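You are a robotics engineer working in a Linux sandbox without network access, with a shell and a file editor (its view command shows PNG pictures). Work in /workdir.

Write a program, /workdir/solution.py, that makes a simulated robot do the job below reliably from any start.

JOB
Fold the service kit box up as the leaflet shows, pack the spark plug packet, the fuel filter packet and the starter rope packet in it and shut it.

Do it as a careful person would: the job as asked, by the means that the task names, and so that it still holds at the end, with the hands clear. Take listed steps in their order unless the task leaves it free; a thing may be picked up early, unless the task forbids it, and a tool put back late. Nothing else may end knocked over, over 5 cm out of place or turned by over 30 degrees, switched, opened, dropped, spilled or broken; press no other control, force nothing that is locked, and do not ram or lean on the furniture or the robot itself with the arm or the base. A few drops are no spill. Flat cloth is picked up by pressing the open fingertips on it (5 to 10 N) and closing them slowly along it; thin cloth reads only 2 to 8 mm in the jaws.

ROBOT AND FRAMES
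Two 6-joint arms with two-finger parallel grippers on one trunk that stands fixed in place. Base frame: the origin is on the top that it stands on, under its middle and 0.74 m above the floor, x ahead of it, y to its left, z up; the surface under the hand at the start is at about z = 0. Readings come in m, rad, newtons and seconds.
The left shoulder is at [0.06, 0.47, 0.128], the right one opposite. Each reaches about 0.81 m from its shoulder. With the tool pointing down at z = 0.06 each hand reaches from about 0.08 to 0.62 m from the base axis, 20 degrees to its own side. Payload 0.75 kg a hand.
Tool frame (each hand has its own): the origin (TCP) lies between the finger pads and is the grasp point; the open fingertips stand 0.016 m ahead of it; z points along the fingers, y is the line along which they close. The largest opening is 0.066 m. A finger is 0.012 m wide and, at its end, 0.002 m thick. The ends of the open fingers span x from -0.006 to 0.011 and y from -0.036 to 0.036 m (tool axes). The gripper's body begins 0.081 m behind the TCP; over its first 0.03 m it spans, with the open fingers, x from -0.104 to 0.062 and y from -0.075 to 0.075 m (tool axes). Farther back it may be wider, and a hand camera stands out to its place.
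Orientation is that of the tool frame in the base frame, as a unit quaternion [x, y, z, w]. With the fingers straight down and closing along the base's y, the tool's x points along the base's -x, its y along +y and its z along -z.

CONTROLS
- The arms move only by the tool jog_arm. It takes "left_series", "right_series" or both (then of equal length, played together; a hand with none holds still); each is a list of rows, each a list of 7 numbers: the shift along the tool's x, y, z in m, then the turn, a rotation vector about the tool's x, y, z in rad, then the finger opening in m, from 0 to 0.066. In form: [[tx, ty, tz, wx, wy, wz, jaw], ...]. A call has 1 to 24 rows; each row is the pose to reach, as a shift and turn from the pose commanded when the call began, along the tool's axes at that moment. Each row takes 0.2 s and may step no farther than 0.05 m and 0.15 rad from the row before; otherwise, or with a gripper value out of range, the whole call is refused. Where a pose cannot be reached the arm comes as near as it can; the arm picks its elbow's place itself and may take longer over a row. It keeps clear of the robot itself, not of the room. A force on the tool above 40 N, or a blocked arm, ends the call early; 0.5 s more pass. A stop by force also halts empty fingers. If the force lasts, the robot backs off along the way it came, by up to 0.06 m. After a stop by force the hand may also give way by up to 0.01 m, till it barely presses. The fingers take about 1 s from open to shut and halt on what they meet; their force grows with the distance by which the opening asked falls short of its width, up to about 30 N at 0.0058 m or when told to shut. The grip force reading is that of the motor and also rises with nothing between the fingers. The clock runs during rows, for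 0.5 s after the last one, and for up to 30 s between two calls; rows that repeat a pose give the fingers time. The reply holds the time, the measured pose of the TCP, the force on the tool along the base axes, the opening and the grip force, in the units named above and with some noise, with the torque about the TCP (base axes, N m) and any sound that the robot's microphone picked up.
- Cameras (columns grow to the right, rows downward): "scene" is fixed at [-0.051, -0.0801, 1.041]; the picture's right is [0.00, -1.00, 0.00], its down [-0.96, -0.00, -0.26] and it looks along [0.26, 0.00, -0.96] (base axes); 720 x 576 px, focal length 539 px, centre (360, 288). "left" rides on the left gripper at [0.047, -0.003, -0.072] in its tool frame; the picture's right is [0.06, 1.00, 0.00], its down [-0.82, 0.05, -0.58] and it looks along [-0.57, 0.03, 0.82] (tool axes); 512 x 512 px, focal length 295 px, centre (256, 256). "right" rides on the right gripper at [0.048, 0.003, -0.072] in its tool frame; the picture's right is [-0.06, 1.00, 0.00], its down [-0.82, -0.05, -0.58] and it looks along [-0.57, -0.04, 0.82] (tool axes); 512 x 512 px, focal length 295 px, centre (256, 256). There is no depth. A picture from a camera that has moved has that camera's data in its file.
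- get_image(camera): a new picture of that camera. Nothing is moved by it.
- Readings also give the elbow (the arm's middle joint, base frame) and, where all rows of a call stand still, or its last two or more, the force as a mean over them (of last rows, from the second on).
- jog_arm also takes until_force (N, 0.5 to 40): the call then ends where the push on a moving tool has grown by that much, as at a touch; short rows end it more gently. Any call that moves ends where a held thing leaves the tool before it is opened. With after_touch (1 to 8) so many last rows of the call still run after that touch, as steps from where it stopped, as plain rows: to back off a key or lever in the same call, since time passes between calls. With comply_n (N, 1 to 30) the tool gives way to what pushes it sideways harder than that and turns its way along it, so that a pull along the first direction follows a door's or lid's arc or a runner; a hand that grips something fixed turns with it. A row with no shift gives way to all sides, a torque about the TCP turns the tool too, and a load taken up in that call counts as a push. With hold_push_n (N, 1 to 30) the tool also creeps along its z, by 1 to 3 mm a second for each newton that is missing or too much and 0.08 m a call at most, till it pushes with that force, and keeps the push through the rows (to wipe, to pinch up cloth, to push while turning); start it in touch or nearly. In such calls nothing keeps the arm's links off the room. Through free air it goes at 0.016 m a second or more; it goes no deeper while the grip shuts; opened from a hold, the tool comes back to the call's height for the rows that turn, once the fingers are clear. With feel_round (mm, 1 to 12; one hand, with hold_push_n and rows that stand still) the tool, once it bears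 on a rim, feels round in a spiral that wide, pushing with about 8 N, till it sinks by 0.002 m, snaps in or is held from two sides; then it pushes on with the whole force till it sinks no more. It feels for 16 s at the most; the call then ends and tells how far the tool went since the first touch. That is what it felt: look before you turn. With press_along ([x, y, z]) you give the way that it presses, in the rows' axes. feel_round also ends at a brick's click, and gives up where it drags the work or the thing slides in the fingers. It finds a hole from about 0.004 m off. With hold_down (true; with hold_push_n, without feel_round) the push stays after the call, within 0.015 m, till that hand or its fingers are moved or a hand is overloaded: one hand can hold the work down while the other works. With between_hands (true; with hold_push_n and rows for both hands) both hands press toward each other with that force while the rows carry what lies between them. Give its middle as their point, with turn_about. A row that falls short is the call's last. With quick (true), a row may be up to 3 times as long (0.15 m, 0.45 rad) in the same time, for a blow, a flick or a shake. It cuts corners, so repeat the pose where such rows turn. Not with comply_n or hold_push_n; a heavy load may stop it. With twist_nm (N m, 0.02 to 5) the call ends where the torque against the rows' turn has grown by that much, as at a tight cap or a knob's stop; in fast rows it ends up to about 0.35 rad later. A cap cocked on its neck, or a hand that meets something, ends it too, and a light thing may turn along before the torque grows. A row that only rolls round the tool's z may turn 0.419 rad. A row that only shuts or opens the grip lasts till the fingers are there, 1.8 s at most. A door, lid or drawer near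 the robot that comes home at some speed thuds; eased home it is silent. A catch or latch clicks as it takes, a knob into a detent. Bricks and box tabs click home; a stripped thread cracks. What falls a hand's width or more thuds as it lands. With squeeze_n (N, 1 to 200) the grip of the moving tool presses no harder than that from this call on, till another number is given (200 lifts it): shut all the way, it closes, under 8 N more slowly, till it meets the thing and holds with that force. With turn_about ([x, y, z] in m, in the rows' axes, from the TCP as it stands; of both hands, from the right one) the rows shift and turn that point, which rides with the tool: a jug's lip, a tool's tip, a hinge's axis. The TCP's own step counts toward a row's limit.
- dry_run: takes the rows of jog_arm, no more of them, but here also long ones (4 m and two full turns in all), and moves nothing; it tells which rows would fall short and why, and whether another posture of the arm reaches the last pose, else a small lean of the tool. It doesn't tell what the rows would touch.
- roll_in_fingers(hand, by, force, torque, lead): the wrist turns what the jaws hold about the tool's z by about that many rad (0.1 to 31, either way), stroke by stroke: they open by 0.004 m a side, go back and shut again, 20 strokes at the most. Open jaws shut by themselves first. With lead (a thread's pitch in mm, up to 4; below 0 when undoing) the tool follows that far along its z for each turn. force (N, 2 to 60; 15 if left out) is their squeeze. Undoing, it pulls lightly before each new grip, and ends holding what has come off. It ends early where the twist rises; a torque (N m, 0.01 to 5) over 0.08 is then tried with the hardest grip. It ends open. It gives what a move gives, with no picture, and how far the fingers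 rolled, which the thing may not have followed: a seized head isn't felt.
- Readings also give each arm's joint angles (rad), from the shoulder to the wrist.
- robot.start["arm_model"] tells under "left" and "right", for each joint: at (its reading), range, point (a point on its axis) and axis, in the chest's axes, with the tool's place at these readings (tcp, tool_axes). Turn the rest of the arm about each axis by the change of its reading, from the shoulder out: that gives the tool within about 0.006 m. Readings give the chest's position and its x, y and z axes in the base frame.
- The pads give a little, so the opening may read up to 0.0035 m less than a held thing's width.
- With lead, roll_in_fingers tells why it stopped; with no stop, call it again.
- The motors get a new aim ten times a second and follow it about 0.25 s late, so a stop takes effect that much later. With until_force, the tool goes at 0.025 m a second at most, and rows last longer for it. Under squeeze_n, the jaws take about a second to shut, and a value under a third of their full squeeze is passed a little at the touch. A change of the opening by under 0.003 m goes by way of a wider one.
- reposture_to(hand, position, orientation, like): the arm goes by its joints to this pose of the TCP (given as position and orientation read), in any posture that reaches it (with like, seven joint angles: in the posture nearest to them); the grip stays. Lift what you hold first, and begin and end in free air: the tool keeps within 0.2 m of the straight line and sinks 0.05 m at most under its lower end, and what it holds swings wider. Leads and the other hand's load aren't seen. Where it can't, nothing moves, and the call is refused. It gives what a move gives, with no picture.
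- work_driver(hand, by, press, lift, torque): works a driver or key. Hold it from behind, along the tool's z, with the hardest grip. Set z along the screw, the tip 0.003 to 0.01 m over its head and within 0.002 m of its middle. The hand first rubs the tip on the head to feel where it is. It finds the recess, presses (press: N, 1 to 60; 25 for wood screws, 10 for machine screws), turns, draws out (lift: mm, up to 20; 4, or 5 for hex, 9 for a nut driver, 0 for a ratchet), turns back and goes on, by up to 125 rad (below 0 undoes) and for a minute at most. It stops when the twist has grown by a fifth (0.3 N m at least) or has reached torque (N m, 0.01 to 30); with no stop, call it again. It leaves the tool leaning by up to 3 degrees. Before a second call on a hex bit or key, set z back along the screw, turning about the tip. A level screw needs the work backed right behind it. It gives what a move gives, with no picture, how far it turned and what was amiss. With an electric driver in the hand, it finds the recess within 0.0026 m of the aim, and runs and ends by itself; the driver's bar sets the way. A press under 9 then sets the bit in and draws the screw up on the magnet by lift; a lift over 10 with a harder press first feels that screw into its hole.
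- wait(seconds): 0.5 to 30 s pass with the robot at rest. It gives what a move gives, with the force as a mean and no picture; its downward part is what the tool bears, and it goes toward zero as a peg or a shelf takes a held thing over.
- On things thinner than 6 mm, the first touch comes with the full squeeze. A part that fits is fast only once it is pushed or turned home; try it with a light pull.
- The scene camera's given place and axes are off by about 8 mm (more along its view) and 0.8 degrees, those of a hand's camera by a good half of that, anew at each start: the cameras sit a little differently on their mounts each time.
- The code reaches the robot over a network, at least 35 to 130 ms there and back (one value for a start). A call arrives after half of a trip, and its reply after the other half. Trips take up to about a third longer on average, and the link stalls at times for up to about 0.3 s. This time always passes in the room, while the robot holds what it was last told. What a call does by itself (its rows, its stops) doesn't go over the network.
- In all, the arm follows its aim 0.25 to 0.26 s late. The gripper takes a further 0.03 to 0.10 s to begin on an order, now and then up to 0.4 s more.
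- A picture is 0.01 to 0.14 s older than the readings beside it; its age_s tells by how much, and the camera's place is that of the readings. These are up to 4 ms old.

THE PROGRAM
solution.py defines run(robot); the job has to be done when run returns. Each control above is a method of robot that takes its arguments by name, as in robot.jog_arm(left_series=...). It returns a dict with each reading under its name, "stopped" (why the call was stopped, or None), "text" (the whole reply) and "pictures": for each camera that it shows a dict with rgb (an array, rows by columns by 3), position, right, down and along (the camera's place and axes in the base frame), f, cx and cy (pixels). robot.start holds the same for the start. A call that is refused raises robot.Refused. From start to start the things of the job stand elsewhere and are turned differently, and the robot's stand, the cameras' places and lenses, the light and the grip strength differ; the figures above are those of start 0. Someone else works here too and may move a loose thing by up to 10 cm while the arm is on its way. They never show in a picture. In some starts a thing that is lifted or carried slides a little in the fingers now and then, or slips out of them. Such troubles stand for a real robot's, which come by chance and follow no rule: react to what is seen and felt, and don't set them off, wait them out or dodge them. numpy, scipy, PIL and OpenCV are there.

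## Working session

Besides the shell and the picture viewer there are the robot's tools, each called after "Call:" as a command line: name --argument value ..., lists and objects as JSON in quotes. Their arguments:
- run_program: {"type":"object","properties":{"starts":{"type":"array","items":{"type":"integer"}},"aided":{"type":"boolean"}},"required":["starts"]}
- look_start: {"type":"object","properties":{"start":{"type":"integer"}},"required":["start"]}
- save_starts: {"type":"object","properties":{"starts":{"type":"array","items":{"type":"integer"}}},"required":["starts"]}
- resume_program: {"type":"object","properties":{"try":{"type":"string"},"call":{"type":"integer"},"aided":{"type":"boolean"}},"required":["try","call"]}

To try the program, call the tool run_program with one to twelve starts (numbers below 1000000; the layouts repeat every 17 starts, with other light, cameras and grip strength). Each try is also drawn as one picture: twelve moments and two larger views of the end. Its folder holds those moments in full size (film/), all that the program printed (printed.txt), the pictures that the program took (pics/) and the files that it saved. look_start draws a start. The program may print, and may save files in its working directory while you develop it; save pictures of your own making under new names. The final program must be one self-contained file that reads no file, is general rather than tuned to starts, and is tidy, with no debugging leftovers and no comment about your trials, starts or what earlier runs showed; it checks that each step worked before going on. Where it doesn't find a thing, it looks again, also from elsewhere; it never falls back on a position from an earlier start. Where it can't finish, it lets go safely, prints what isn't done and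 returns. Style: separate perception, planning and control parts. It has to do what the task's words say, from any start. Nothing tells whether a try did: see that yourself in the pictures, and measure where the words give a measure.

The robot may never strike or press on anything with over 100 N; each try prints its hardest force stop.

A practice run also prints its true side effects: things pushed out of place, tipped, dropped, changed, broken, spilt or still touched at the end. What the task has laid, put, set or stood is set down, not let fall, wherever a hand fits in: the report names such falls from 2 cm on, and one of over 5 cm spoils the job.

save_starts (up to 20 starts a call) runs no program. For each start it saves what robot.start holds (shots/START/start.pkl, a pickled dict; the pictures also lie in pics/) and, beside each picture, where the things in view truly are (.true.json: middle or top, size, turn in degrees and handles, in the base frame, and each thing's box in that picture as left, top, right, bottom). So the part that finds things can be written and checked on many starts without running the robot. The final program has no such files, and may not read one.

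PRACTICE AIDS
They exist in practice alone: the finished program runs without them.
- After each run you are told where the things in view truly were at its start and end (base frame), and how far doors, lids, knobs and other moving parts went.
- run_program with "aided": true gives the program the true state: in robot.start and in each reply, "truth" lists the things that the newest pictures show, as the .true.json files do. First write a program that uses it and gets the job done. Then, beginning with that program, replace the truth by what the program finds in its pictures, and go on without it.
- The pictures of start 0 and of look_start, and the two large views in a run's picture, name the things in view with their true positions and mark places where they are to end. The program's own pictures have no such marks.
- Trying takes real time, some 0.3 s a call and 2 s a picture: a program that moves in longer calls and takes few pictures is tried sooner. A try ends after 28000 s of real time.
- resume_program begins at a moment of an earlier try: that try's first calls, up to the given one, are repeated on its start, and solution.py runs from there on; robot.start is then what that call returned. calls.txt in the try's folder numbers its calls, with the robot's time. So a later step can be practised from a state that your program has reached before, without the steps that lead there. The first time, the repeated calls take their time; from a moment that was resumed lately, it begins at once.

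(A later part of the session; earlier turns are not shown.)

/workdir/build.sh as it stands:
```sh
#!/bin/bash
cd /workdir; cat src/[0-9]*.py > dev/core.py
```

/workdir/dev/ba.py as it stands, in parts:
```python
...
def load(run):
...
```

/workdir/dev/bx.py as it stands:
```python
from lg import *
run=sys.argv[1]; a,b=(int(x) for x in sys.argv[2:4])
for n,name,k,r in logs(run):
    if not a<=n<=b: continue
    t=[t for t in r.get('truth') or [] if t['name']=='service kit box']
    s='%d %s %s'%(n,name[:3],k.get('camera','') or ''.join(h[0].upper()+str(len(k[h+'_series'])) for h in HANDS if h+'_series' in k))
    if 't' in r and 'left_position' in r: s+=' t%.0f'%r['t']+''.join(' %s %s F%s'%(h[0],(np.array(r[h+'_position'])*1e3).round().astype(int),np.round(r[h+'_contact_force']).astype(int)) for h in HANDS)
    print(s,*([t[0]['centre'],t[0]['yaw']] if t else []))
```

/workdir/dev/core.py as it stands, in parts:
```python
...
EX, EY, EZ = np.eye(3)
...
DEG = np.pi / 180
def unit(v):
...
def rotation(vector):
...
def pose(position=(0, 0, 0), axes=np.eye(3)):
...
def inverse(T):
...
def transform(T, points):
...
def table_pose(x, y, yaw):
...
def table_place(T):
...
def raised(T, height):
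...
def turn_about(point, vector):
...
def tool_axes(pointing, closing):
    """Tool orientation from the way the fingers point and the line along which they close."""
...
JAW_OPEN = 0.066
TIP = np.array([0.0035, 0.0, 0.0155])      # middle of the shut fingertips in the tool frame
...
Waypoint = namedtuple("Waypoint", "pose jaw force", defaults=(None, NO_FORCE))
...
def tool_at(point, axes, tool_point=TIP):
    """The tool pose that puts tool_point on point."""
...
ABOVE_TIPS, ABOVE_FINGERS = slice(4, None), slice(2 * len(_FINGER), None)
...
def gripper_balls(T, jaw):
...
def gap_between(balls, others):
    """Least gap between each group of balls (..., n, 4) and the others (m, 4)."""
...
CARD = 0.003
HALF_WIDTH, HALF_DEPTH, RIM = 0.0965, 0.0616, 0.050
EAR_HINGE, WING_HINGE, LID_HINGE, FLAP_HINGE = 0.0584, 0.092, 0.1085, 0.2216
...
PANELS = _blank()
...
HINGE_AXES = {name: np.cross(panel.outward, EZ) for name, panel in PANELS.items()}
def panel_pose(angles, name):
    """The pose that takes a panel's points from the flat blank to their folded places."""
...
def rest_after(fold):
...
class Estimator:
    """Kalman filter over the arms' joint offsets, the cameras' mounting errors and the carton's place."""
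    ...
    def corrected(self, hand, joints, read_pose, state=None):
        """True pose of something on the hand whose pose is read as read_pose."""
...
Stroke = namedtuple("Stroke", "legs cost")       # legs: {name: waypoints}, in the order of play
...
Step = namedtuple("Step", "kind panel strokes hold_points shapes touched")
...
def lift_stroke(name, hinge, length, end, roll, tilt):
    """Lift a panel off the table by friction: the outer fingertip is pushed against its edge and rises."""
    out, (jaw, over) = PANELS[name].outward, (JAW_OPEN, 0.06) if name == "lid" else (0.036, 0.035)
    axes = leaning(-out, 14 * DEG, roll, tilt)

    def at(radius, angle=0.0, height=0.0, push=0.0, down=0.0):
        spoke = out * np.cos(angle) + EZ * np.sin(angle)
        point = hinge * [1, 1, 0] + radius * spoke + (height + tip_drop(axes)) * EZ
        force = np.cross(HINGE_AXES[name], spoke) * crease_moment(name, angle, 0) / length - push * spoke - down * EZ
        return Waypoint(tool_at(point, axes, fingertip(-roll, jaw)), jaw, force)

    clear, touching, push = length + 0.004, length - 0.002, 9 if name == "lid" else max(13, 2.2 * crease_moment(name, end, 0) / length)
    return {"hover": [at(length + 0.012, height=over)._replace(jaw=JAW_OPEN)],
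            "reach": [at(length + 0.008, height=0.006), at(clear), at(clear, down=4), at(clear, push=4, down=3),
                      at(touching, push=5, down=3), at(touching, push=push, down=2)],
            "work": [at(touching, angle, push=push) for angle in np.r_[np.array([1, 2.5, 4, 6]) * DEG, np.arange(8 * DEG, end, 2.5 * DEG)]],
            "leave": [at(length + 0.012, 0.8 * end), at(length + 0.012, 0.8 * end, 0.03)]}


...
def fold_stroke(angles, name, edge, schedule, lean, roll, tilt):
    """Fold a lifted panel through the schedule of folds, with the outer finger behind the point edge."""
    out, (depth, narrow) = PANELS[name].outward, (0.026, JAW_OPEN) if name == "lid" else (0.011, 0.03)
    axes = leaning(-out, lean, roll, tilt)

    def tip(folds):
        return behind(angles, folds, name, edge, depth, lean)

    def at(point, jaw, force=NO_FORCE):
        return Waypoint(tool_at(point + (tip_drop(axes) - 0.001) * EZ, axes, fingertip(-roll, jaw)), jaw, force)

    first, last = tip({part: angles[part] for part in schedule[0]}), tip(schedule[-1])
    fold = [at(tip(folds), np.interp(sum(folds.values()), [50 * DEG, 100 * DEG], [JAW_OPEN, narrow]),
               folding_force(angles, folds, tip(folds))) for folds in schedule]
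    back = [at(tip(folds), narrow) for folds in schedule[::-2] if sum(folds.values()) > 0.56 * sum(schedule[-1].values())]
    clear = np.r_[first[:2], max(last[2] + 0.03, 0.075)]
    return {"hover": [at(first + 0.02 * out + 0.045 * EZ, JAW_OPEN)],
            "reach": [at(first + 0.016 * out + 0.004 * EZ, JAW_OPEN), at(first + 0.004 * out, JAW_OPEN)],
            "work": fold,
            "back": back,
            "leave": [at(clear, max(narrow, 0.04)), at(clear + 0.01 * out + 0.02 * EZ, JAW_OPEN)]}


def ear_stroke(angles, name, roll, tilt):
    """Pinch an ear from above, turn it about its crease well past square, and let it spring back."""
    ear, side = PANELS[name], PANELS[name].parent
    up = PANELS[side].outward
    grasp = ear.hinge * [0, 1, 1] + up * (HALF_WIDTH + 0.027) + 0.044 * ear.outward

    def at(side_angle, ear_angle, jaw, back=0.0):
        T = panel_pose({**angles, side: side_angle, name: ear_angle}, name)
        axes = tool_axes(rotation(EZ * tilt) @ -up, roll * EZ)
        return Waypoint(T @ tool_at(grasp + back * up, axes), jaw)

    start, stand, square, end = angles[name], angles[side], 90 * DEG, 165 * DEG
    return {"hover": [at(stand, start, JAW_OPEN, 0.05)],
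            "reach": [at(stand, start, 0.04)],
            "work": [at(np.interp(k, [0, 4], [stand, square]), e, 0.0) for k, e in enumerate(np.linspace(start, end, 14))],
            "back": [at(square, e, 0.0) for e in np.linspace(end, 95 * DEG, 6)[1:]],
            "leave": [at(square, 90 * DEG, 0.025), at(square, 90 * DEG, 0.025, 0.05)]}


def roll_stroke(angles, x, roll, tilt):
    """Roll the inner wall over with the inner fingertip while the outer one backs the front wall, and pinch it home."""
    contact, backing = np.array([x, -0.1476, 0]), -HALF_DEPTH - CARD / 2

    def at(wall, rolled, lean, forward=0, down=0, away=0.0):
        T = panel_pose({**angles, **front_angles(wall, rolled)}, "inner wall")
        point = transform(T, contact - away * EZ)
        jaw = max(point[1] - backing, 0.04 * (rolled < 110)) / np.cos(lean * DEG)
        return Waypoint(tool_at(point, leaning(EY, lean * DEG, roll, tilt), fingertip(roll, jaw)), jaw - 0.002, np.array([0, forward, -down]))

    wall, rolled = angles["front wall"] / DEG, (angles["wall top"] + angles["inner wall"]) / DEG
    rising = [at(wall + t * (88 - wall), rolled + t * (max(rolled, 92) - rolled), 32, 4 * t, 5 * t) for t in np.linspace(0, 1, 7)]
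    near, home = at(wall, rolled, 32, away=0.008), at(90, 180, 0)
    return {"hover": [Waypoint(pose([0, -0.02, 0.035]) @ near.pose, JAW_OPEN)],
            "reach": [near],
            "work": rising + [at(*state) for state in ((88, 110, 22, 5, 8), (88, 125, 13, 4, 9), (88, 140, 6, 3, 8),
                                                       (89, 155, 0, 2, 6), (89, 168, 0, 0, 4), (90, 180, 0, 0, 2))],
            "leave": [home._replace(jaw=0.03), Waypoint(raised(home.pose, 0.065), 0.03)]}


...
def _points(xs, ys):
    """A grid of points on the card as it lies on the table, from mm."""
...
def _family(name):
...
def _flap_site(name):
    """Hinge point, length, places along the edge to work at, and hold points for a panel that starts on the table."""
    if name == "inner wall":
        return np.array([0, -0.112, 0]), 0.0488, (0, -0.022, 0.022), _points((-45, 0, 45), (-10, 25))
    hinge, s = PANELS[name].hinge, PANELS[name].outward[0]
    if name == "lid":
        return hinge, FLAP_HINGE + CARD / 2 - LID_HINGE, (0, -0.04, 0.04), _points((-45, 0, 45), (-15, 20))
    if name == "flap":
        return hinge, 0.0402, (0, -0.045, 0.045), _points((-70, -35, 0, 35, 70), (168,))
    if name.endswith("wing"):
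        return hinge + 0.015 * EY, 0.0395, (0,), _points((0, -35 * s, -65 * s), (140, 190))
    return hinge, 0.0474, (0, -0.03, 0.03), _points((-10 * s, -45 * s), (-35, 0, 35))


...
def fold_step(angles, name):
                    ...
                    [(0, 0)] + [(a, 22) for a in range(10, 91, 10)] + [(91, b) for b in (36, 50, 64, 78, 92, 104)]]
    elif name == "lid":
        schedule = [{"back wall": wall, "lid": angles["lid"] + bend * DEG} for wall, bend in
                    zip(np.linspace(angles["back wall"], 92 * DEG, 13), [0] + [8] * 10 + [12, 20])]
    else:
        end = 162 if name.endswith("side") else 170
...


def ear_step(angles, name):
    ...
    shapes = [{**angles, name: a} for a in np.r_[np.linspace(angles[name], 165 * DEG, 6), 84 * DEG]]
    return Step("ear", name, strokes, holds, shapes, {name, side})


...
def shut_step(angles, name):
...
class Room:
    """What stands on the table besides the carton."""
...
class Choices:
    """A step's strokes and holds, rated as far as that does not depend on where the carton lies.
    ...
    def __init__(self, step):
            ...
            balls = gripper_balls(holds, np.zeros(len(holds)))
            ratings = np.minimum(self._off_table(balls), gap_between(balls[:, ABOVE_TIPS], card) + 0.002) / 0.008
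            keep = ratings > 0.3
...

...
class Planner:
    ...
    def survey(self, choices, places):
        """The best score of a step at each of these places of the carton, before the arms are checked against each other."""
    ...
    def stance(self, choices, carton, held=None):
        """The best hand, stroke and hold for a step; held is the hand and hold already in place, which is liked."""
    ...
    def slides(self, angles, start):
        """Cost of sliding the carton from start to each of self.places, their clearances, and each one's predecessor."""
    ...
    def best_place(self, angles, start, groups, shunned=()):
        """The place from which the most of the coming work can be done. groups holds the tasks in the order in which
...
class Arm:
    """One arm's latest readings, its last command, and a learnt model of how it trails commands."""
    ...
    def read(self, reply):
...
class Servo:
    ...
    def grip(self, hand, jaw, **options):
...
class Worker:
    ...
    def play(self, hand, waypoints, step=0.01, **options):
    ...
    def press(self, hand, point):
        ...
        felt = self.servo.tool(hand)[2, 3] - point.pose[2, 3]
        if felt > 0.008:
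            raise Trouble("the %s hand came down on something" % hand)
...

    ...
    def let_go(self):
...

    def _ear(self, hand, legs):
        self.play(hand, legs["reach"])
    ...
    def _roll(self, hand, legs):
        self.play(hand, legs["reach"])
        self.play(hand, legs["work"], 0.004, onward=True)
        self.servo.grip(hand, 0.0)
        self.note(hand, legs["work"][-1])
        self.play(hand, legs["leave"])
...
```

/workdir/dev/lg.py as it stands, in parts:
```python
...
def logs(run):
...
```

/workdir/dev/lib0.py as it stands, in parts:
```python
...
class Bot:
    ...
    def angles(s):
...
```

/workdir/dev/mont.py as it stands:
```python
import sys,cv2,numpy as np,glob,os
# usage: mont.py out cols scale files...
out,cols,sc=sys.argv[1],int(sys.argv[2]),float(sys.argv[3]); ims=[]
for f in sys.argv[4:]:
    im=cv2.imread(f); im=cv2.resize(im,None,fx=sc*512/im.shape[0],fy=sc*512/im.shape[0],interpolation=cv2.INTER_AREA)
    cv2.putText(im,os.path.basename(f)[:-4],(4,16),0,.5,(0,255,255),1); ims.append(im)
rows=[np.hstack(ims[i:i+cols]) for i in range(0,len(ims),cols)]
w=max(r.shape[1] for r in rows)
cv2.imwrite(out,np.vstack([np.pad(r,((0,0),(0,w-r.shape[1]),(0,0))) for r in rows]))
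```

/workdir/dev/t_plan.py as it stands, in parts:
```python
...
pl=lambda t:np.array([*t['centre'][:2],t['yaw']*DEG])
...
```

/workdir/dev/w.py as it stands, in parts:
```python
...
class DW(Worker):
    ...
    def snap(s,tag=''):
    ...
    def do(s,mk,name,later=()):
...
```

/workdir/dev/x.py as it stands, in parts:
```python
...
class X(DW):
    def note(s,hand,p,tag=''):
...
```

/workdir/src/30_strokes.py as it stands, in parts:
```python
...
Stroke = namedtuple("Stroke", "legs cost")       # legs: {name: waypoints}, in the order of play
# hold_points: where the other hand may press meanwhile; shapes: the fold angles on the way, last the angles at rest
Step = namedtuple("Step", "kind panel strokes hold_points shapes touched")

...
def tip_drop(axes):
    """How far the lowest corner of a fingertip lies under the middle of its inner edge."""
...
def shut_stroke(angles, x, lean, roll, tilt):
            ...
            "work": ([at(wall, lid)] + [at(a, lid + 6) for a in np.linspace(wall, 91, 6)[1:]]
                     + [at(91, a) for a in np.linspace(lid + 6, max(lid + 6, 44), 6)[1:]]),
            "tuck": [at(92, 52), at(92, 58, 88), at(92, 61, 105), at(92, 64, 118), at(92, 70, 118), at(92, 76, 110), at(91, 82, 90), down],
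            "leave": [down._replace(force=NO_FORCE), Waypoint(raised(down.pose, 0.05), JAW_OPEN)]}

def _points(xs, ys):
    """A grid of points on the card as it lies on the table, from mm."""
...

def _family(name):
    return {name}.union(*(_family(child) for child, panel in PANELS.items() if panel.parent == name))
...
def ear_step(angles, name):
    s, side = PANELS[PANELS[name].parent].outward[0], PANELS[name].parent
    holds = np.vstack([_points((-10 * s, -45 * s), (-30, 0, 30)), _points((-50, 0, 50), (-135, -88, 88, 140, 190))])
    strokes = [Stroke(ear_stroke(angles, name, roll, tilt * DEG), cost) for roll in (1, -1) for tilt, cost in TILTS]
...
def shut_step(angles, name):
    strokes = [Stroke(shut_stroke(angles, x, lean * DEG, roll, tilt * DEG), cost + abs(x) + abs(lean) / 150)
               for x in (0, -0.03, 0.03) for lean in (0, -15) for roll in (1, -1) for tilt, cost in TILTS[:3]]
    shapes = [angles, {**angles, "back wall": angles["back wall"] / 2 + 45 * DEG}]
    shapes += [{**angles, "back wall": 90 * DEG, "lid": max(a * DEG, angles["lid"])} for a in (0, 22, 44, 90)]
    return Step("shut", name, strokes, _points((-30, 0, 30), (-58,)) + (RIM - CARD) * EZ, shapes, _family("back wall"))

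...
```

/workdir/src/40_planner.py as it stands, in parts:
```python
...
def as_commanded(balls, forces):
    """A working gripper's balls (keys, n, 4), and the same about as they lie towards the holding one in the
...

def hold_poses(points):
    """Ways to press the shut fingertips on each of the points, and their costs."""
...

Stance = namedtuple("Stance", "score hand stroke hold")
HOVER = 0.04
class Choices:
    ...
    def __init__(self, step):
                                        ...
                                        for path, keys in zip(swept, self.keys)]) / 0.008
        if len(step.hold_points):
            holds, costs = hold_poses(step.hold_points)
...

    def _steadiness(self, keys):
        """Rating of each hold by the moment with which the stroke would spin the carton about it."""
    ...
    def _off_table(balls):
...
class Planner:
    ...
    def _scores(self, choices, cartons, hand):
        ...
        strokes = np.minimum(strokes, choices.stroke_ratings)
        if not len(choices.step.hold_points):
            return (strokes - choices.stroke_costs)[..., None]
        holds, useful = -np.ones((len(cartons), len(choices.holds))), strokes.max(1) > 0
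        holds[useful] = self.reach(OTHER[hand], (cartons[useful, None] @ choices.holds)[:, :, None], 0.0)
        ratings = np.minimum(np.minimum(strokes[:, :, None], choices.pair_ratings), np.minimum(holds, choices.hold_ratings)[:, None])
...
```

```bash
cd /workdir; python3 - <<'E'
import re
p='src/30_strokes.py'; s=open(p).read()
s=s.replace('''    out, (jaw, over) = PANELS[name].outward, (JAW_OPEN, 0.06) if name == "lid" else (0.036, 0.035)
''','''    out, jaw = PANELS[name].outward, 0.036
''').replace('''length - 0.002, 9 if name == "lid" else max(13,''','''length - 0.002, max(13,''').replace('height=over)','height=0.035)')
s=s.replace('''    out, (depth, narrow) = PANELS[name].outward, (0.026, JAW_OPEN) if name == "lid" else (0.011, 0.03)
''','''    out, depth, narrow = PANELS[name].outward, 0.011, 0.03
''')
s=s.replace('''    if name == "lid":
        return hinge, FLAP_HINGE + CARD / 2 - LID_HINGE, (0, -0.04, 0.04), _points((-45, 0, 45), (-15, 20))
''','')
s=s.replace('''    elif name == "lid":
        schedule = [{"back wall": wall, "lid": angles["lid"] + bend * DEG} for wall, bend in
                    zip(np.linspace(angles["back wall"], 92 * DEG, 13), [0] + [8] * 10 + [12, 20])]
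''','')
s=s.replace('''def roll_stroke(''','''def raise_stroke(angles, wing, end, first_slant, roll):
    """Pinch a wing and swing the lid and the back wall up by it. The wing may pivot between the pads;
    the slant is that of the tool towards the flap."""
    grasp = np.array([PANELS[wing].outward[0] * (WING_HINGE + 0.027), 0.167, CARD / 2])

    def at(wall, slant, jaw, back=0.0):
        lid = panel_pose({**angles, "back wall": wall}, "lid")
        axes = tool_axes(-EZ * np.cos(slant) - EY * np.sin(slant), roll * EX)
        point = transform(turn_about(PANELS[wing].hinge, angles[wing] * HINGE_AXES[wing]), grasp)
        return Waypoint(lid @ pose(point - back * axes[:, 2], axes), jaw)

    start, rest, last_slant = angles["back wall"], rest_after(end) + 6 * DEG, 43 * DEG
    walls = np.linspace(start, end, 13)
    slants = np.minimum(first_slant + walls - start, last_slant)
    freed = np.interp(rest, walls, slants)
    return {"hover": [at(start, first_slant, JAW_OPEN, 0.06)],
            "reach": [at(start, first_slant, 0.03, 0.03), at(start, first_slant, 0.03)],
            "work": [at(wall, slant, 0.0) for wall, slant in zip(walls, slants)],
            "back": [at(wall, slant, 0.0) for wall, slant in zip(walls[::-1], slants[::-1]) if wall > rest] + [at(rest, freed, 0.0)],
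            "leave": [at(rest, freed, 0.02), at(rest, freed, 0.02, 0.06)]}


def roll_stroke(''')
s=s.replace('''    return Step("ear", name, strokes, holds, shapes, {name, side})
''','''    return Step("pinch", name, strokes, holds, shapes, {name, side})


def raise_step(angles, name):
    end = 86 * DEG
    strokes = [Stroke(raise_stroke(angles, side + " wing", end, slant * DEG, roll), (43 - slant) / 300)
               for side in SIDES for slant in (43, 15, -10) for roll in (1, -1)]
    shapes = [{**angles, name: a} for a in np.r_[np.linspace(angles[name], end, 6), rest_after(end)]]
    return Step("pinch", name, strokes, _points((-55, -25, 25, 55), (0, 15, 30)), shapes, _family(name))
''')
open(p,'w').write(s)
p='src/60_job.py'; s=open(p).read()
s=s.replace('def _ear(','def _pinch(')
s=s.replace('''        self.play(hand, legs["work"], 0.004, onward=True)
        self.servo.grip(hand, 0.0)
''','''        self.play(hand, legs["work"], 0.004, onward=True)
        self.servo.grip(hand, 0.0)
''')
open(p,'w').write(s)
E
./build.sh; cat > /tmp/t.py <<'E'
import sys,pickle,time; sys.path.insert(0,'/workdir/dev')
from core import *
np.set_printoptions(precision=2,suppress=True,linewidth=200)
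st=pickle.load(open('/workdir/runs/053_start4/snap403.pkl','rb')); ang=st['ang']; print({k:round(v/DEG) for k,v in ang.items()})
E=Estimator(); E.__dict__.update(st['E']); R=Room(); R.__dict__.update(st['room']); P=Planner(R,E)
ch=Choices(raise_step(ang,'back wall')); print(ch.stroke_ratings,len(ch.holds),ch.pair_ratings.max(1))
print(P.stance(ch,E.carton).score)
g=P.best_place(ang,table_place(E.carton),[[[ch]]]); print(table_place(E.carton),P.places[g],P.stance(ch,table_pose(*P.places[g])).score)
costs,gaps,_=P.slides(ang,table_place(E.carton)); pl=P.places[gaps>.01]; pl=pl[np.random.default_rng(0).permutation(len(pl))[:400]]
sc=P.survey(ch,pl); print((sc>.4).mean(),(sc>.7).mean())
a2=ch.step.shapes[-1]; c2=Choices(shut_step(a2,'lid')); print(c2.stroke_ratings,len(c2.holds),c2.pair_ratings.max(1)); sc=P.survey(c2,pl); print((sc>.4).mean(),(sc>.7).mean())
E
python3 /tmp/t.py
```

```text
{'floor': 0, 'front wall': 89, 'wall top': 89, 'inner wall': 90, 'back wall': 0, 'lid': 0, 'flap': 92, 'left side': 89, 'left front ear': 83, 'left back ear': 84, 'left wing': 92, 'right side': 89, 'right front ear': 84, 'right back ear': 73, 'right wing': 91}
[1.44 1.85 1.44 1.85 1.44 1.85 1.46 1.85 1.46 1.85 1.46 1.85] 94 [1.73 1.73 1.73 1.73 1.73 1.73 1.73 1.73 1.73 1.73 1.73 1.73]
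0.010143114819788537
[ 0.15 -0.16 -0.94] [ 0.16 -0.1  -1.92] 0.861204405213241
0.265 0.105
[ 1.86  2.76  0.02  1.86  0.02  2.76  0.43  1.21 -1.45  0.43 -1.45  1.21  1.87  2.74 -0.01  1.86  1.11  1.59  0.45  1.28 -1.29  0.43 -0.14  0.36  1.86  1.59  1.11  1.87 -0.01  2.74  0.43  0.36 -0.14
  0.45 -1.29  1.28] 124 [1.5  1.5  1.5  1.5  1.5  1.5  1.12 1.52 1.52 1.12 1.52 1.52 1.5  1.5  1.28 1.5  1.5  1.28 1.28 1.52 0.7  1.28 1.52 0.64 1.5  1.28 1.5  1.5  1.28 1.5  1.28 0.64 1.52 1.28 0.7  1.52]
0.5075 0.3375
```

```bash
cd /workdir; cat > solution.py <<'E'
import sys; sys.path.insert(0,'/workdir/dev')
from x import *
class Y(X):
    def _shut(s,hand,legs):
        s.snap('hover'); s.play(hand, legs["reach"])
        w=legs['work']
        for part in (w[:3],w[3:6],w[6:]):
            s.play(hand, part, onward=True); s.note(hand,part[-1])
        s.let_go(); s.note(hand,legs['work'][-1]); s.snap('free')
        for p in legs['tuck']:
            s.play(hand,[p],0.005,onward=True); s.note(hand,p)
        s.play(hand, legs["leave"], onward=True)
def run(robot):
    d=Y(robot,('053_start4',403)); s=d
    d.do(raise_step,'back wall'); d.snap()
    d.do(shut_step,'lid'); d.snap()
E
```

```text
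(no output)
```

Call:
resume_program --try "053_start4" --call 403 --aided true

```text
start 4: the program crashed; ended at 918 s after 65 calls; force stops 1, the hardest at 40 N; side effects: kit box front is still touched; kit box lid is still touched; picture: runs/055_start4/film.png
truly, at the start (base frame, m): service kit box middle [0.214, -0.144, 0.002], turned -38.0 degrees; spark plug packet middle [0.087, 0.098, 0.01], turned 172.0 degrees; service kit box inside top [0.215, -0.143, 0.003], turned -38.0 degrees; fuel filter packet middle [0.237, 0.162, 0.01], turned 120.0 degrees; starter rope packet middle [0.677, 0.152, 0.009], turned 20.0 degrees; service kit box right back ear middle [0.36, -0.153, 0.002], turned to 0.0 degrees (shut 90.0, open 0.0); service kit box right side middle [0.308, -0.219, 0.002], turned to 0.0 degrees (shut 90.0, open 0.0); box leaflet middle [0.549, -0.132, 0.133], turned -105.0 degrees; service kit box right lid wing middle [0.404, -0.081, 0.002], turned to 0.0 degrees (shut 90.0, open 0.0); service kit box lid flap middle [0.363, 0.044, 0.002], turned to 0.0 degrees (shut 90.0, open 0.0); service kit box right front ear middle [0.253, -0.287, 0.002], turned to -0.0 degrees (shut 90.0, open 0.0); service kit box back wall middle [0.267, -0.077, 0.002], turned to -0.0 degrees (shut 90.0, open 0.0); service kit box left lid wing middle [0.232, 0.055, 0.002], turned to 0.0 degrees (shut 90.0, open 0.0); service kit box lid middle [0.316, -0.015, 0.002], turned to -0.0 degrees (shut 90.0, open 0.0); service kit box front wall middle [0.16, -0.211, 0.002], turned to -0.0 degrees (shut 90.0, open 0.0); service kit box wall top middle [0.144, -0.232, 0.002], turned to -0.0 degrees (shut 90.0, open 0.0)
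truly, at the end (base frame, m): service kit box middle [0.217, -0.055, 0.004], turned -157.0 degrees; spark plug packet middle [0.087, 0.098, 0.01], turned 172.0 degrees; service kit box inside top [0.218, -0.057, 0.006], turned -157.0 degrees; fuel filter packet middle [0.237, 0.162, 0.01], turned 120.0 degrees; starter rope packet middle [0.677, 0.152, 0.009], turned 20.0 degrees; service kit box lid flap middle [0.233, -0.092, 0.121], turned to 77.4 degrees (shut 90.0, open 0.0); service kit box front wall middle [0.193, 0.003, 0.025], turned to 89.4 degrees (shut 90.0, open 0.0); service kit box inner wall middle [0.196, -0.004, 0.026], turned to 93.1 degrees (shut 90.0, open 0.0); service kit box wall top middle [0.194, 0.001, 0.049], turned to 86.0 degrees (shut 90.0, open 0.0); service kit box lid middle [0.249, -0.131, 0.074], turned to 95.7 degrees (shut 90.0, open 0.0); service kit box left lid wing middle [0.324, -0.082, 0.07], turned to 104.3 degrees (shut 90.0, open 0.0); service kit box right side middle [0.128, -0.092, 0.028], turned to 89.0 degrees (shut 90.0, open 0.0); service kit box left back ear middle [0.303, -0.067, 0.03], turned to 118.3 degrees (shut 90.0, open 0.0); service kit box back wall middle [0.25, -0.132, 0.015], turned to 16.4 degrees (shut 90.0, open 0.0); service kit box right lid wing middle [0.162, -0.15, 0.07], turned to 104.8 degrees (shut 90.0, open 0.0); service kit box right back ear middle [0.167, -0.125, 0.03], turned to 117.3 degrees (shut 90.0, open 0.0)
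truly, parts that move: service kit box right back ear turns from 90 (shut) to 0 (open) degrees: 0 at the start, 0 to 117.6 on the way, 117.3 at the end; service kit box right side turns from 90 (shut) to 0 (open) degrees: 0 at the start, 0 to 89.1 on the way, 89 at the end; service kit box right lid wing turns from 90 (shut) to 0 (open) degrees: 0 at the start, 0 to 104.8 on the way, 104.8 at the end; service kit box lid flap turns from 90 (shut) to 0 (open) degrees: 0 at the start, 0 to 172 on the way, 77.4 at the end; service kit box right front ear turns from 90 (shut) to 0 (open) degrees: -0 at the start, -0 to 89.6 on the way, 89.6 at the end; service kit box back wall turns from 90 (shut) to 0 (open) degrees: -0 at the start, -0.2 to 17.4 on the way, 16.4 at the end; service kit box left lid wing turns from 90 (shut) to 0 (open) degrees: 0 at the start, 0 to 104.3 on the way, 104.3 at the end; service kit box lid turns from 90 (shut) to 0 (open) degrees: -0 at the start, -1 to 95.7 on the way, 95.7 at the end
 22.] |F|24 w 4.0 hold [ 6. -9.  6.] |F|30 box [0.14, -0.089, 0.016] -120.0 9 RBE=76 RS=89 RLW=83 BW=17 lid=77 FW=89 WT=87 IW=92 LFE=90 LS=89 LBE=84
   refit None
439 look box [0.155, -0.087, 0.004] -112.0 2 RBE=77 RLW=88 LF=77 RFE=90 BW=2 FW=89 WT=87 IW=92 LFE=90 LS=89 LBE=84
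SNAP 439 
slide to [ 220.  -80. -170.]
   refit None
   refit None
   refit None
   refit None
456 slid box [0.22, -0.077, 0.002] -170.0 0 RBE=77 BW=2 LLW=91 lid=33 FW=89 WT=87 IW=92 LFE=90 LS=89 LBE=84
== shut lid right score 0.77 cost 0.10 hold (array([ 30., -58.]), array([-39.,  68., -62.]))
   refit None
SNAP 464 hover
467   err [-1.2 -3.7 -0.6] f [ 2.  1. -3.] |F|13 w 65.9 hold [  0. -20. -34.] |F|5 box [0.217, -0.069, 0.002] -170.0 1 RBE=77 RS=89 RLW=88 LF=77 BW=11 LLW=91 lid=67 FW=89 WT=86 IW=93 LBE=84
   [468] STOP stopped in row 13 (right hand): the force on the tool passed its limit at 40 N (the readings are from after the stop); the commanded pose is now the measured one
Traceback (most recent call last):
  File "solution.py", line 16, in run
    d.do(shut_step,'lid'); d.snap()
    ~~~~^^^^^^^^^^^^^^^^^
  File "/workdir/dev/w.py", line 44, in do
    s.perform(ch.step,st); s.look(st.hand,False)
    ~~~~~~~~~^^^^^^^^^^^^
  File "/workdir/dev/core.py", line 1526, in perform
    getattr(self, "_" + step.kind)(hand, legs)
    ~~~~~~~~~~~~~~~~~~~~~~~~~~~~~~^^^^^^^^^^^^
  File "solution.py", line 8, in _shut
    s.play(hand, part, onward=True); s.note(hand,part[-1])
    ~~~~~~^^^^^^^^^^^^^^^^^^^^^^^^^
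  File "/workdir/dev/core.py", line 1488, in play
    self.servo.move(hand, placed(self.carton, waypoints), step, 0.14, braced=braced, **options)
    ~~~~~~~~~~~~~~~^^^^^^^^^^^^^^^^^^^^^^^^^^^^^^^^^^^^^^^^^^^^^^^^^^^^^^^^^^^^^^^^^^^^^^^^^^^^
  File "/workdir/dev/core.py", line 1426, in move
    self.follow(paths, free, onward, **options)
    ~~~~~~~~~~~^^^^^^^^^^^^^^^^^^^^^^^^^^^^^^^^
  File "/workdir/dev/core.py", line 1400, in follow
    self._play(targets, options)
    ~~~~~~~~~~^^^^^^^^^^^^^^^^^^
  File "/workdir/dev/core.py", line 1392, in _play
    raise Trouble("the arm %s" % stop)
core.Trouble: the arm stopped in row 13 (right hand): the force on the tool passed its limit at 40 N (the readings are from after the stop); the commanded pose is now the measured one
```

```bash
cd /workdir; head -16 runs/055_start4/printed.txt | cut -c1-260; python3 dev/bx.py 055_start4 420 440; ls runs/055_start4/c*.png; python3 dev/mont.py v/m.png 4 0.7 runs/055_start4/c4[23]*.png
```

```text
slide to [ 160. -100. -110.]
   refit None
   [419] STOP stopped in row 5 (left hand): the held thing left the tool; the commanded pose is now the measured one
   refit None
422 slid box [0.159, -0.099, 0.002] -110.0 0 RBE=73 RS=89 RFE=90 LLW=92 FW=89 WT=89 IW=90 LFE=90 LS=89 LBE=84
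== pinch back wall right score 0.86 cost 0.00 hold (array([-55.,   0.]), array([ 26.,  26., -93.]))
   refit None
   refit None
436   err [ 7.2  6.7 -6.8] f [ -3. -13.  22.] |F|24 w 4.0 hold [ 6. -9.  6.] |F|30 box [0.14, -0.089, 0.016] -120.0 9 RBE=76 RS=89 RLW=83 BW=17 lid=77 FW=89 WT=87 IW=92 LFE=90 LS=89 LBE=84
   refit None
439 look box [0.155, -0.087, 0.004] -112.0 2 RBE=77 RLW=88 LF=77 RFE=90 BW=2 FW=89 WT=87 IW=92 LFE=90 LS=89 LBE=84
SNAP 439 
slide to [ 220.  -80. -170.]
   refit None
   refit None
   refit None
420 jog L3 t810 l [190  -2  47] F[-4 13 -2] r [ 259 -464  211] F[ 0 -2 -2] [0.159, -0.1, 0.008] -109.0
421 jog L8 t812 l [188  -3 104] F[ 0  1 -8] r [ 259 -464  211] F[-1  0 -2] [0.159, -0.099, 0.002] -110.0
422 get left [0.159, -0.099, 0.002] -110.0
423 rep  t815 l [188  -2 106] F[-2  8  0] r [ 259 -464  211] F[-1  0 -1] [0.159, -0.099, 0.002] -110.0
424 jog L13 t818 l [176 -30  54] F[-1  6  2] r [ 259 -464  211] F[-1  0 -1] [0.159, -0.099, 0.002] -110.0
425 get left [0.159, -0.099, 0.002] -110.0
426 jog L4 t821 l [178 -33  30] F[ 1 -5  7] r [ 259 -464  211] F[-1  0 -1] [0.159, -0.099, 0.002] -110.0
427 jog L5 t823 l [174 -36  21] F[ 1 -8 15] r [ 259 -464  211] F[-1  0  1] [0.159, -0.098, 0.012] -110.0
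428 jog L3 t824 l [173 -33  20] F[  3 -24  22] r [ 259 -464  211] F[0 0 0] [0.158, -0.096, 0.011] -110.0
429 jog R24 t829 l [173 -32  20] F[  3 -14  23] r [ 315 -278  134] F[-11  -4  -2] [0.157, -0.095, 0.011] -110.0
430 jog R4 t831 l [172 -32  20] F[  1 -13  22] r [ 326 -246   72] F[-11  -6   1] [0.157, -0.095, 0.011] -110.0
431 get right [0.157, -0.095, 0.011] -110.0
432 jog R8 t834 l [172 -32  20] F[  2 -12  23] r [ 286 -228   30] F[4 0 8] [0.156, -0.092, 0.005] -111.0
433 jog R2 t837 l [171 -31  20] F[  0 -10  24] r [ 285 -230   27] F[ 5 -1  6] [0.159, -0.09, 0.002] -110.0
434 jog R24 t842 l [163 -32  23] F[-6 -2 28] r [ 169 -202  100] F[  6 -21  -7] [0.142, -0.089, 0.016] -119.0
435 jog R1 t843 l [163 -32  23] F[-6 -2 29] r [ 162 -201   99] F[  6 -22  -7] [0.141, -0.089, 0.016] -120.0
436 get right [0.14, -0.089, 0.016] -120.0
437 jog L12R12 t846 l [170 -28  20] F[ 0 -3 22] r [ 229 -211   94] F[-6 -9 -5] [0.154, -0.088, 0.009] -113.0
438 jog R9 t849 l [170 -28  18] F[-1 -4 23] r [ 222 -208  157] F[ 0  1 -7] [0.155, -0.087, 0.004] -112.0
439 get right [0.155, -0.087, 0.004] -112.0
440 jog L5 t854 l [170 -29  58] F[ 0  2 -8] r [ 222 -207  159] F[ 2  2 -5] [0.155, -0.085, 0.002] -112.0
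runs/055_start4/c407_right.png
runs/055_start4/c412_right.png
runs/055_start4/c416_left.png
runs/055_start4/c422_left.png
runs/055_start4/c425_left.png
runs/055_start4/c431_right.png
runs/055_start4/c436_right.png
runs/055_start4/c439_right.png
runs/055_start4/c444_right.png
runs/055_start4/c449_right.png
runs/055_start4/c451_right.png
runs/055_start4/c456_right.png
runs/055_start4/c459_left.png
runs/055_start4/c464_right.png
runs/055_start4/c467_right.png
```

View /workdir/v/m.png

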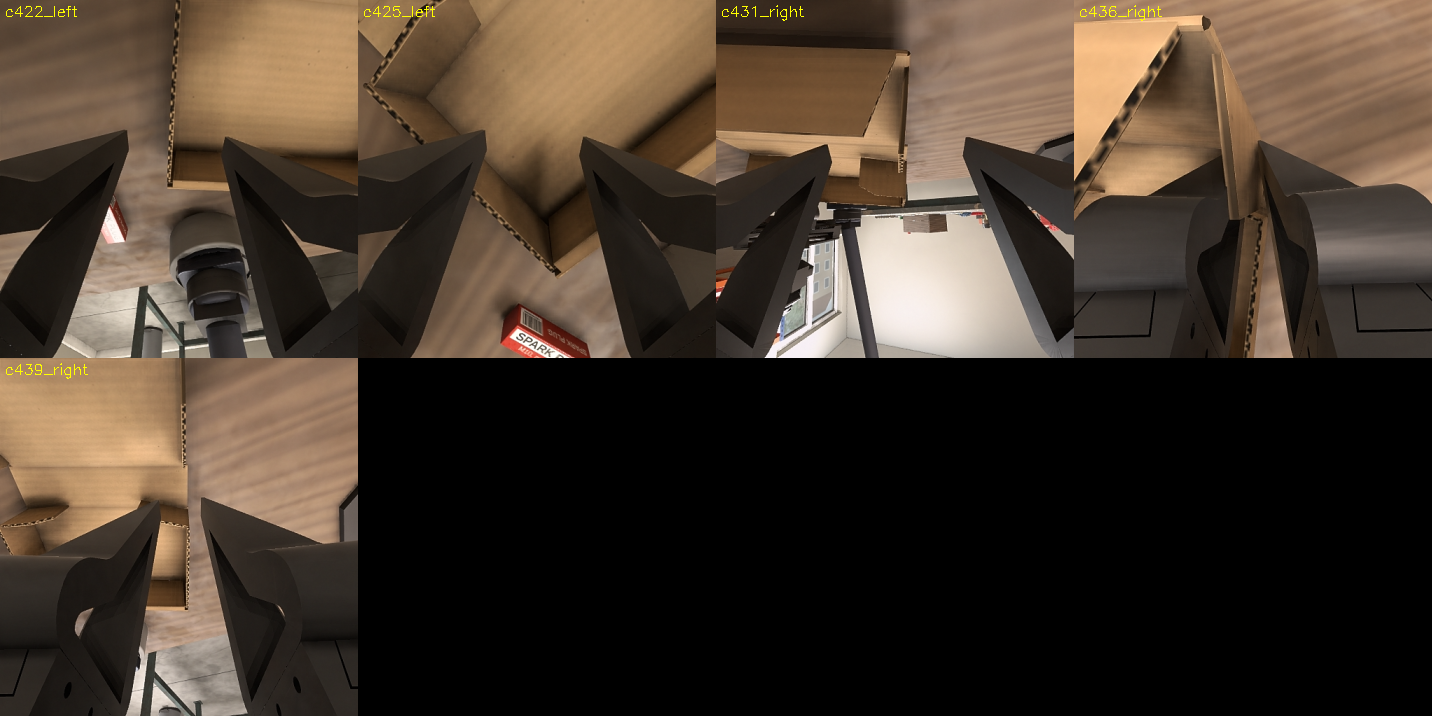

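```bash
cd /workdir; python3 dev/lg.py 055_start4 left 421 430; cat > /tmp/t.py <<'E'
import sys; sys.path.insert(0,'/workdir/dev')
from lg import *
st=pickle.load(open('/workdir/runs/055_start4/snap439.pkl','rb')); E=Estimator(); E.__dict__.update(st['E'])
for n,name,k,r in logs('055_start4'):
    if 424<=n<=429 and 'left_position' in r:
        T={t['name'].replace('service kit box ',''):t for t in r['truth']}; b=T['service kit box']; C=table_pose(*b['centre'][:2],b['yaw']*DEG)
        a=Arm('left'); a.read(r); t=inverse(C)@E.corrected('left',a.read_joints,a.read_pose)
        print(n,b['tilt'],transform(t,TIP)*1e3,t[:3,:3].T.round(2).tolist())
        print('   ',{k:(transform(inverse(C),T[k]['centre'])*1e3).round().tolist() for k in('left side','right side','front wall','back wall','lid') if k in T})
E
python3 /tmp/t.py; ls runs/055_start4/film
```

```text
421 jog_arm 8 t812 [187.9  -3.1 104.4] F [0.3, 1.1, -7.6] w44.8 g 0.1 [1.32, 0.5, 1.27, -0.03, 1.37, -2.13] 
423 reposture_to 0 t815 [187.9  -1.9 106.2] F [-1.9, 7.6, 0.1] w44.8 g 0.1 [1.32, 0.49, 1.27, -0.03, 1.38, -2.13] 
424 jog_arm 13 t818 [175.6 -29.5  53.6] F [-1.3, 5.6, 2.2] w44.8 g 0.1 [1.39, 0.43, 1.61, -0.17, 0.77, -2.76] 
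426 jog_arm 4 t821 [177.8 -33.   30.4] F [0.9, -4.6, 6.6] w0.0 g 22.1 [1.39, 0.47, 1.63, -0.19, 0.7, -2.74] 
427 jog_arm 5 t823 [173.8 -35.6  20.8] F [1.3, -8.3, 14.9] w0.0 g 21.7 [1.4, 0.49, 1.64, -0.2, 0.66, -2.74] 
428 jog_arm 3 t824 [173.2 -33.4  20.5] F [3.3, -23.5, 22.2] w0.0 g 21.7 [1.4, 0.49, 1.64, -0.2, 0.67, -2.75] 
429 jog_arm 0 t829 [172.6 -32.4  20.2] F [2.7, -13.9, 22.6] w0.0 g 22.1 [1.4, 0.48, 1.65, -0.2, 0.67, -2.75] 
430 jog_arm 0 t831 [172.5 -32.2  20.2] F [1.2, -13.3, 22.3] w0.0 g 21.5 [1.4, 0.48, 1.65, -0.2, 0.67, -2.75] 
424 0 [-59.   -1.4  42.1] [[0.66, 0.66, 0.36], [0.71, -0.7, -0.0], [0.25, 0.26, -0.93]]
    {'left side': [-96.0, -1.0, 25.0], 'right side': [98.0, 0.0, 25.0], 'front wall': [1.0, -62.0, 25.0], 'back wall': [-0.0, 85.0, 2.0]}
426 0 [-56.5   2.4  19.1] [[0.65, 0.66, 0.38], [0.71, -0.7, -0.0], [0.26, 0.27, -0.93]]
    {'left side': [-96.0, -1.0, 25.0], 'right side': [98.0, 0.0, 25.0], 'front wall': [1.0, -62.0, 25.0], 'back wall': [-0.0, 85.0, 2.0]}
427 6 [-51.7  -0.1   9.6] [[0.66, 0.65, 0.39], [0.7, -0.71, -0.0], [0.27, 0.27, -0.92]]
    {'left side': [-99.0, -1.0, 25.0], 'right side': [95.0, 0.0, 46.0], 'front wall': [-2.0, -61.0, 36.0], 'back wall': [-0.0, 85.0, 12.0]}
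428 6 [-52.    0.1   9.1] [[0.67, 0.65, 0.37], [0.7, -0.72, -0.01], [0.26, 0.26, -0.93]]
    {'left side': [-98.0, 0.0, 25.0], 'right side': [95.0, -1.0, 44.0], 'front wall': [-2.0, -62.0, 35.0], 'back wall': [1.0, 85.0, 11.0]}
429 6 [-52.2   0.4   8.8] [[0.67, 0.64, 0.37], [0.7, -0.72, -0.01], [0.26, 0.26, -0.93]]
    {'left side': [-98.0, 0.0, 25.0], 'right side': [94.0, -1.0, 44.0], 'front wall': [-3.0, -62.0, 34.0], 'back wall': [1.0, 85.0, 11.0]}
00_752s.png
01_752s.png
02_794s.png
03_794s.png
04_794s.png
05_837s.png
06_837s.png
07_883s.png
08_883s.png
09_883s.png
10_918s.png
11_918s.png
```

```bash
cd /workdir; cat > dev/hist.py <<'E'
# hist.py name run... : history of one hinge
from lg import *
name=sys.argv[1]
for run in sys.argv[2:]:
    last=None; out=[]
    for n,nm,k,r in logs(run):
        for t in r.get('truth') or []:
            if t['name'].endswith(name) and 'now' in t and (last is None or abs(t['now']-last)>1): out.append('%d:%.0f'%(n,t['now'])); last=t['now']
    print(run,' '.join(out))
E
for e in 'right back ear' 'left back ear' 'right front ear' 'left front ear'; do echo $e; python3 dev/hist.py "$e" 044_start4 045_start4 048_start4 050_start4 052_start4 053_start4 055_start4; done; grep -h "==" runs/050_start4/printed.txt runs/044_start4/printed.txt; grep -h SNAP runs/050_start4/printed.txt
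```

```text
right back ear
044_start4 109:-35 166:-34 167:142 168:153 170:96 171:82
045_start4 205:82 235:78 243:77 245:75
048_start4 272:74 285:72
050_start4 285:73
052_start4 367:73
053_start4 397:73 464:135 465:82
055_start4 404:73 434:75 437:77 468:118
left back ear
044_start4 109:-38 155:-37 156:133 157:159 159:94 160:84
045_start4 205:84
048_start4 272:84
050_start4 285:84
052_start4 367:84
053_start4 397:84 464:136 465:84
055_start4 404:84 468:119
right front ear
044_start4 109:-35 131:133 132:160 134:95 135:84
045_start4 205:83 218:87 220:102 224:93 226:84 241:86 243:98 245:91
048_start4 313:90
050_start4 
052_start4 
053_start4 441:90
055_start4 407:90
left front ear
044_start4 118:-38 120:-36 121:132 122:158 124:94 125:83
045_start4 205:83 218:88 220:108 222:98 224:93 226:83 241:86 243:98 245:90
048_start4 341:90
050_start4 350:90
052_start4 
053_start4 
055_start4 416:90
== lift right wing right score 0.94 cost 0.00 hold (array([-35., 140.]), array([ 26., -26., -93.]))
== fold right wing right score 1.04 cost 0.00 hold (array([-35., 140.]), array([ 26., -26., -93.]))
== lift flap left score 0.80 cost 0.15 hold (array([ 55., 196.]), array([  0.,  37., -93.]))
== fold flap left score 0.88 cost 0.04 hold (array([ 55., 168.]), array([  0.,  37., -93.]))
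== lift left wing left score 1.00 cost 0.00 hold (array([ 65., 140.]), array([   0.,    0., -100.]))
== fold left wing left score 1.00 cost 0.10 hold (array([ 65., 140.]), array([   0.,    0., -100.]))
== ear left front ear right score 0.65 cost 0.00 hold (array([-50., 190.]), array([   0.,    0., -100.]))
== ear right front ear right score 1.10 cost 0.00 hold (array([-50., 190.]), array([   0.,    0., -100.]))
== ear left back ear right score 0.94 cost 0.00 hold (array([ 50., 190.]), array([ -0., -37., -93.]))
== ear right back ear right score 0.48 cost 0.10 hold (array([ 50., 190.]), array([ -0., -37., -93.]))
== lift inner wall right score 0.92 cost 0.02 hold (array([ 0., 25.]), array([ 26., -26., -93.]))
SNAP 303 
SNAP 310 
SNAP 326 
SNAP 341 
SNAP 358 
SNAP 366 
```

```bash
cd /workdir
python3 - <<'E'
p='src/40_planner.py'; s=open(p).read()
s=s.replace("gap_between(balls[:, ABOVE_TIPS], card) + 0.002) / 0.008","gap_between(balls[:, ABOVE_TIPS], card) - 0.004) / 0.008")
open(p,'w').write(s)
p='src/60_job.py'; s=open(p).read()
s=s.replace("if felt > 0.008:","if felt > 0.005:")
open(p,'w').write(s)
p='src/30_strokes.py'; s=open(p).read()
s=s.replace("90 * DEG, 165 * DEG\n","90 * DEG, (172 if angles[\"inner wall\"] > 60 * DEG else 165) * DEG\n")
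s=s.replace("+ 0.044 * ear.outward","+ 0.046 * ear.outward").replace("(HALF_WIDTH + 0.027) +","(HALF_WIDTH + 0.028) +")
s=s.replace("_points((-55, -25, 25, 55), (0, 15, 30))","_points((-40, -15, 15, 40), (0, 15, 30))")
open(p,'w').write(s)
E
./build.sh; python3 dev/t_plan.py; cat > /tmp/t.py <<'E'
import sys,pickle,time; sys.path.insert(0,'/workdir/dev')
from core import *
np.set_printoptions(precision=2,suppress=True,linewidth=200)
st=pickle.load(open('/workdir/runs/053_start4/snap403.pkl','rb')); ang=st['ang']
E=Estimator(); E.__dict__.update(st['E']); R=Room(); R.__dict__.update(st['room']); P=Planner(R,E)
costs,gaps,_=P.slides(ang,table_place(E.carton)); pl=P.places[gaps>.01]; pl=pl[np.random.default_rng(0).permutation(len(pl))[:400]]
for f,n in((ear_step,'right back ear'),(raise_step,'back wall'),(shut_step,'lid')):
    ch=Choices(f(ang,n)); sc=P.survey(ch,pl); print(n,len(ch.holds),(ch.hold_ratings>.8).sum(),(sc>.4).mean(),(sc>.7).mean()); ang=ch.step.shapes[-1]
E
python3 /tmp/t.py
```

```text
lift left side 0.0 0.6 strokes ok 30 / 30 keys 6 holds 492 pairs>1 335
fold left side 0.1 0.5 strokes ok 36 / 36 keys 8 holds 426 pairs>1 337
lift right side 0.0 0.3 strokes ok 30 / 30 keys 6 holds 365 pairs>1 208
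fold right side 0.1 0.4 strokes ok 36 / 36 keys 8 holds 299 pairs>1 210
pinch left front ear 0.0 0.5 strokes ok 10 / 10 keys 9 holds 1220 pairs>1 683
pinch left back ear 0.0 0.5 strokes ok 10 / 10 keys 9 holds 1188 pairs>1 582
pinch right front ear 0.0 0.5 strokes ok 10 / 10 keys 9 holds 1098 pairs>1 646
pinch right back ear 0.0 0.5 strokes ok 10 / 10 keys 9 holds 1073 pairs>1 544
lift inner wall 0.0 0.2 strokes ok 30 / 30 keys 7 holds 212 pairs>1 118
fold inner wall 0.2 0.2 strokes ok 36 / 36 keys 11 holds 24 pairs>1 3
roll inner wall 0.1 0.2 strokes ok 22 / 30 keys 7 holds 90 pairs>1 44
lift left wing 0.0 0.1 strokes ok 10 / 10 keys 6 holds 442 pairs>1 153
fold left wing 0.0 0.2 strokes ok 12 / 12 keys 8 holds 417 pairs>1 271
lift right wing 0.0 0.1 strokes ok 10 / 10 keys 6 holds 335 pairs>1 96
fold right wing 0.0 0.4 strokes ok 12 / 12 keys 8 holds 310 pairs>1 164
lift flap 0.1 0.3 strokes ok 30 / 30 keys 7 holds 213 pairs>1 4
fold flap 0.1 0.2 strokes ok 36 / 36 keys 9 holds 130 pairs>1 0
right back ear 758 596 0.7975 0.6375
back wall 40 12 0.1675 0.03
lid 94 82 0.4875 0.3225
```

```bash
cd /workdir; python3 - <<'E'
p='src/40_planner.py'; s=open(p).read()
a=s.index('def hold_poses'); b=s.index('Stance = ')
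s=s[:a]+s[b:]
a=s.index('        if len(step.hold_points):'); b=s.index('    def _steadiness')
s=s[:a]+'''        holds, costs, margins = (np.array(column) for column in zip(*step.holds))
        balls = gripper_balls(holds, np.zeros(len(holds)))
        ratings = np.minimum(self._off_table(balls), gap_between(balls[:, ABOVE_TIPS], card) - margins) / 0.008
        keep = ratings >= min(0.3, ratings.max())
        self.holds, self.hold_costs, self.hold_ratings = holds[keep], costs[keep], ratings[keep]
        self.pair_ratings = np.array([np.minimum(gap_between(balls[keep], as_commanded(path[keys.held], keys.forces[keys.held])) / 0.02,
                                                 self._steadiness(keys)) for path, keys in zip(swept, self.keys)])

'''+s[b:]
s=s.replace('''        if not len(choices.step.hold_points):
            return (strokes - choices.stroke_costs)[..., None]
''','')
s=s.replace('''            if not len(choices.step.hold_points):
                best = max(best, Stance(scores.max(), hand, choices.step.strokes[scores.argmax()], None), key=lambda s: s.score)
                continue
''','')
open(p,'w').write(s)
p='src/30_strokes.py'; s=open(p).read()
s=s.replace('''# hold_points: where the other hand may press meanwhile;''','''Hold = namedtuple("Hold", "pose cost margin")     # how the other hand presses the carton down meanwhile, with shut fingers
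#''').replace("strokes hold_points shapes","strokes holds shapes").replace("# shapes: the fold","# shapes: the fold")
a=s.index('def _points'); b=s.index('def _family')
s=s[:a]+'''def _pointing_down(bearing, lean, quarter_turns):
    return rotation(bearing * DEG * EZ) @ rotation((180 + lean) * DEG * EY) @ rotation(quarter_turns * np.pi / 2 * EZ)


def flat_holds(xs, ys):
    """Ways to press the fingertips on a grid of points, given in mm, on card that lies on the table."""
    holds = []
    for lean, spacing in ((0, 360), (22, 45), (38, 30), (52, 30)):
        for bearing, roll in itertools.product(range(0, 360, spacing), range(4)):
            axes = _pointing_down(bearing, lean, roll)
            holds += [Hold(tool_at([x / 1000, y / 1000, CARD + tip_drop(axes)], axes), lean / 400, 0.004) for x in xs for y in ys]
    return holds


def rim_holds(ys):
    """Ways to lay the fingers' flank across the rim of a side wall."""
    holds = []
    for s, y, lean, slew, roll in itertools.product((-1, 1), ys, (45, 58), (0, -25, 25), range(4)):
        axes = _pointing_down(90 - 90 * s + slew, lean, roll)
        flank = TIP - 0.013 * EZ - 0.007 * unit(axes[2] * [1, 1, 0])
        holds.append(Hold(tool_at([s * (HALF_WIDTH + 0.001), y / 1000, RIM - 0.001], axes, flank), 0.08 + abs(slew) / 300, -0.003))
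    return holds


'''+s[b:]
s=s.replace("np.vstack([_points((-10 * s, -45 * s), (-30, 0, 30)), _points((-50, 0, 50), (-135, -88, 88, 140, 190))])",
 "flat_holds((-10 * s, -45 * s), (-30, 0, 30)) + flat_holds((-50, 0, 50), [88, 140, 190] + [-135, -88] * int(angles[\"front wall\"] < 3 * DEG))")
s=s.replace("_points((-30, 0, 30), (-58,)) + (RIM - CARD) * EZ","rim_holds((-25, -10))")
s=s.replace("_points((-40, -15, 15, 40), (0, 15, 30))","flat_holds((-40, -15, 15, 40), (0, 15, 30))")
s=s.replace("_points(","flat_holds(")
s=s.replace("for x in (0, -0.03, 0.03) for lean in (0, -15)","for x in (0, -0.035, 0.035) for lean in (0, -15)")
s=s.replace("np.linspace(lid + 6, max(lid + 6, 44), 6)","np.linspace(lid + 6, max(lid + 6, 38), 6)").replace("[at(92, 52), at(92, 58, 88)","[at(92, 45), at(92, 52), at(92, 58, 88)").replace("for a in (0, 22, 44, 90)]","for a in (0, 19, 38, 90)]")
open(p,'w').write(s)
E
./build.sh; python3 /tmp/t.py; sed -i "s/d.do(raise_step,'back wall'); d.snap()/d.do(ear_step,'right back ear'); d.snap(); d.do(raise_step,'back wall'); d.snap()/" solution.py
```

```text
right back ear 457 337 0.5 0.375
back wall 40 12 0.1675 0.03
lid 74 51 0.5 0.3075
```

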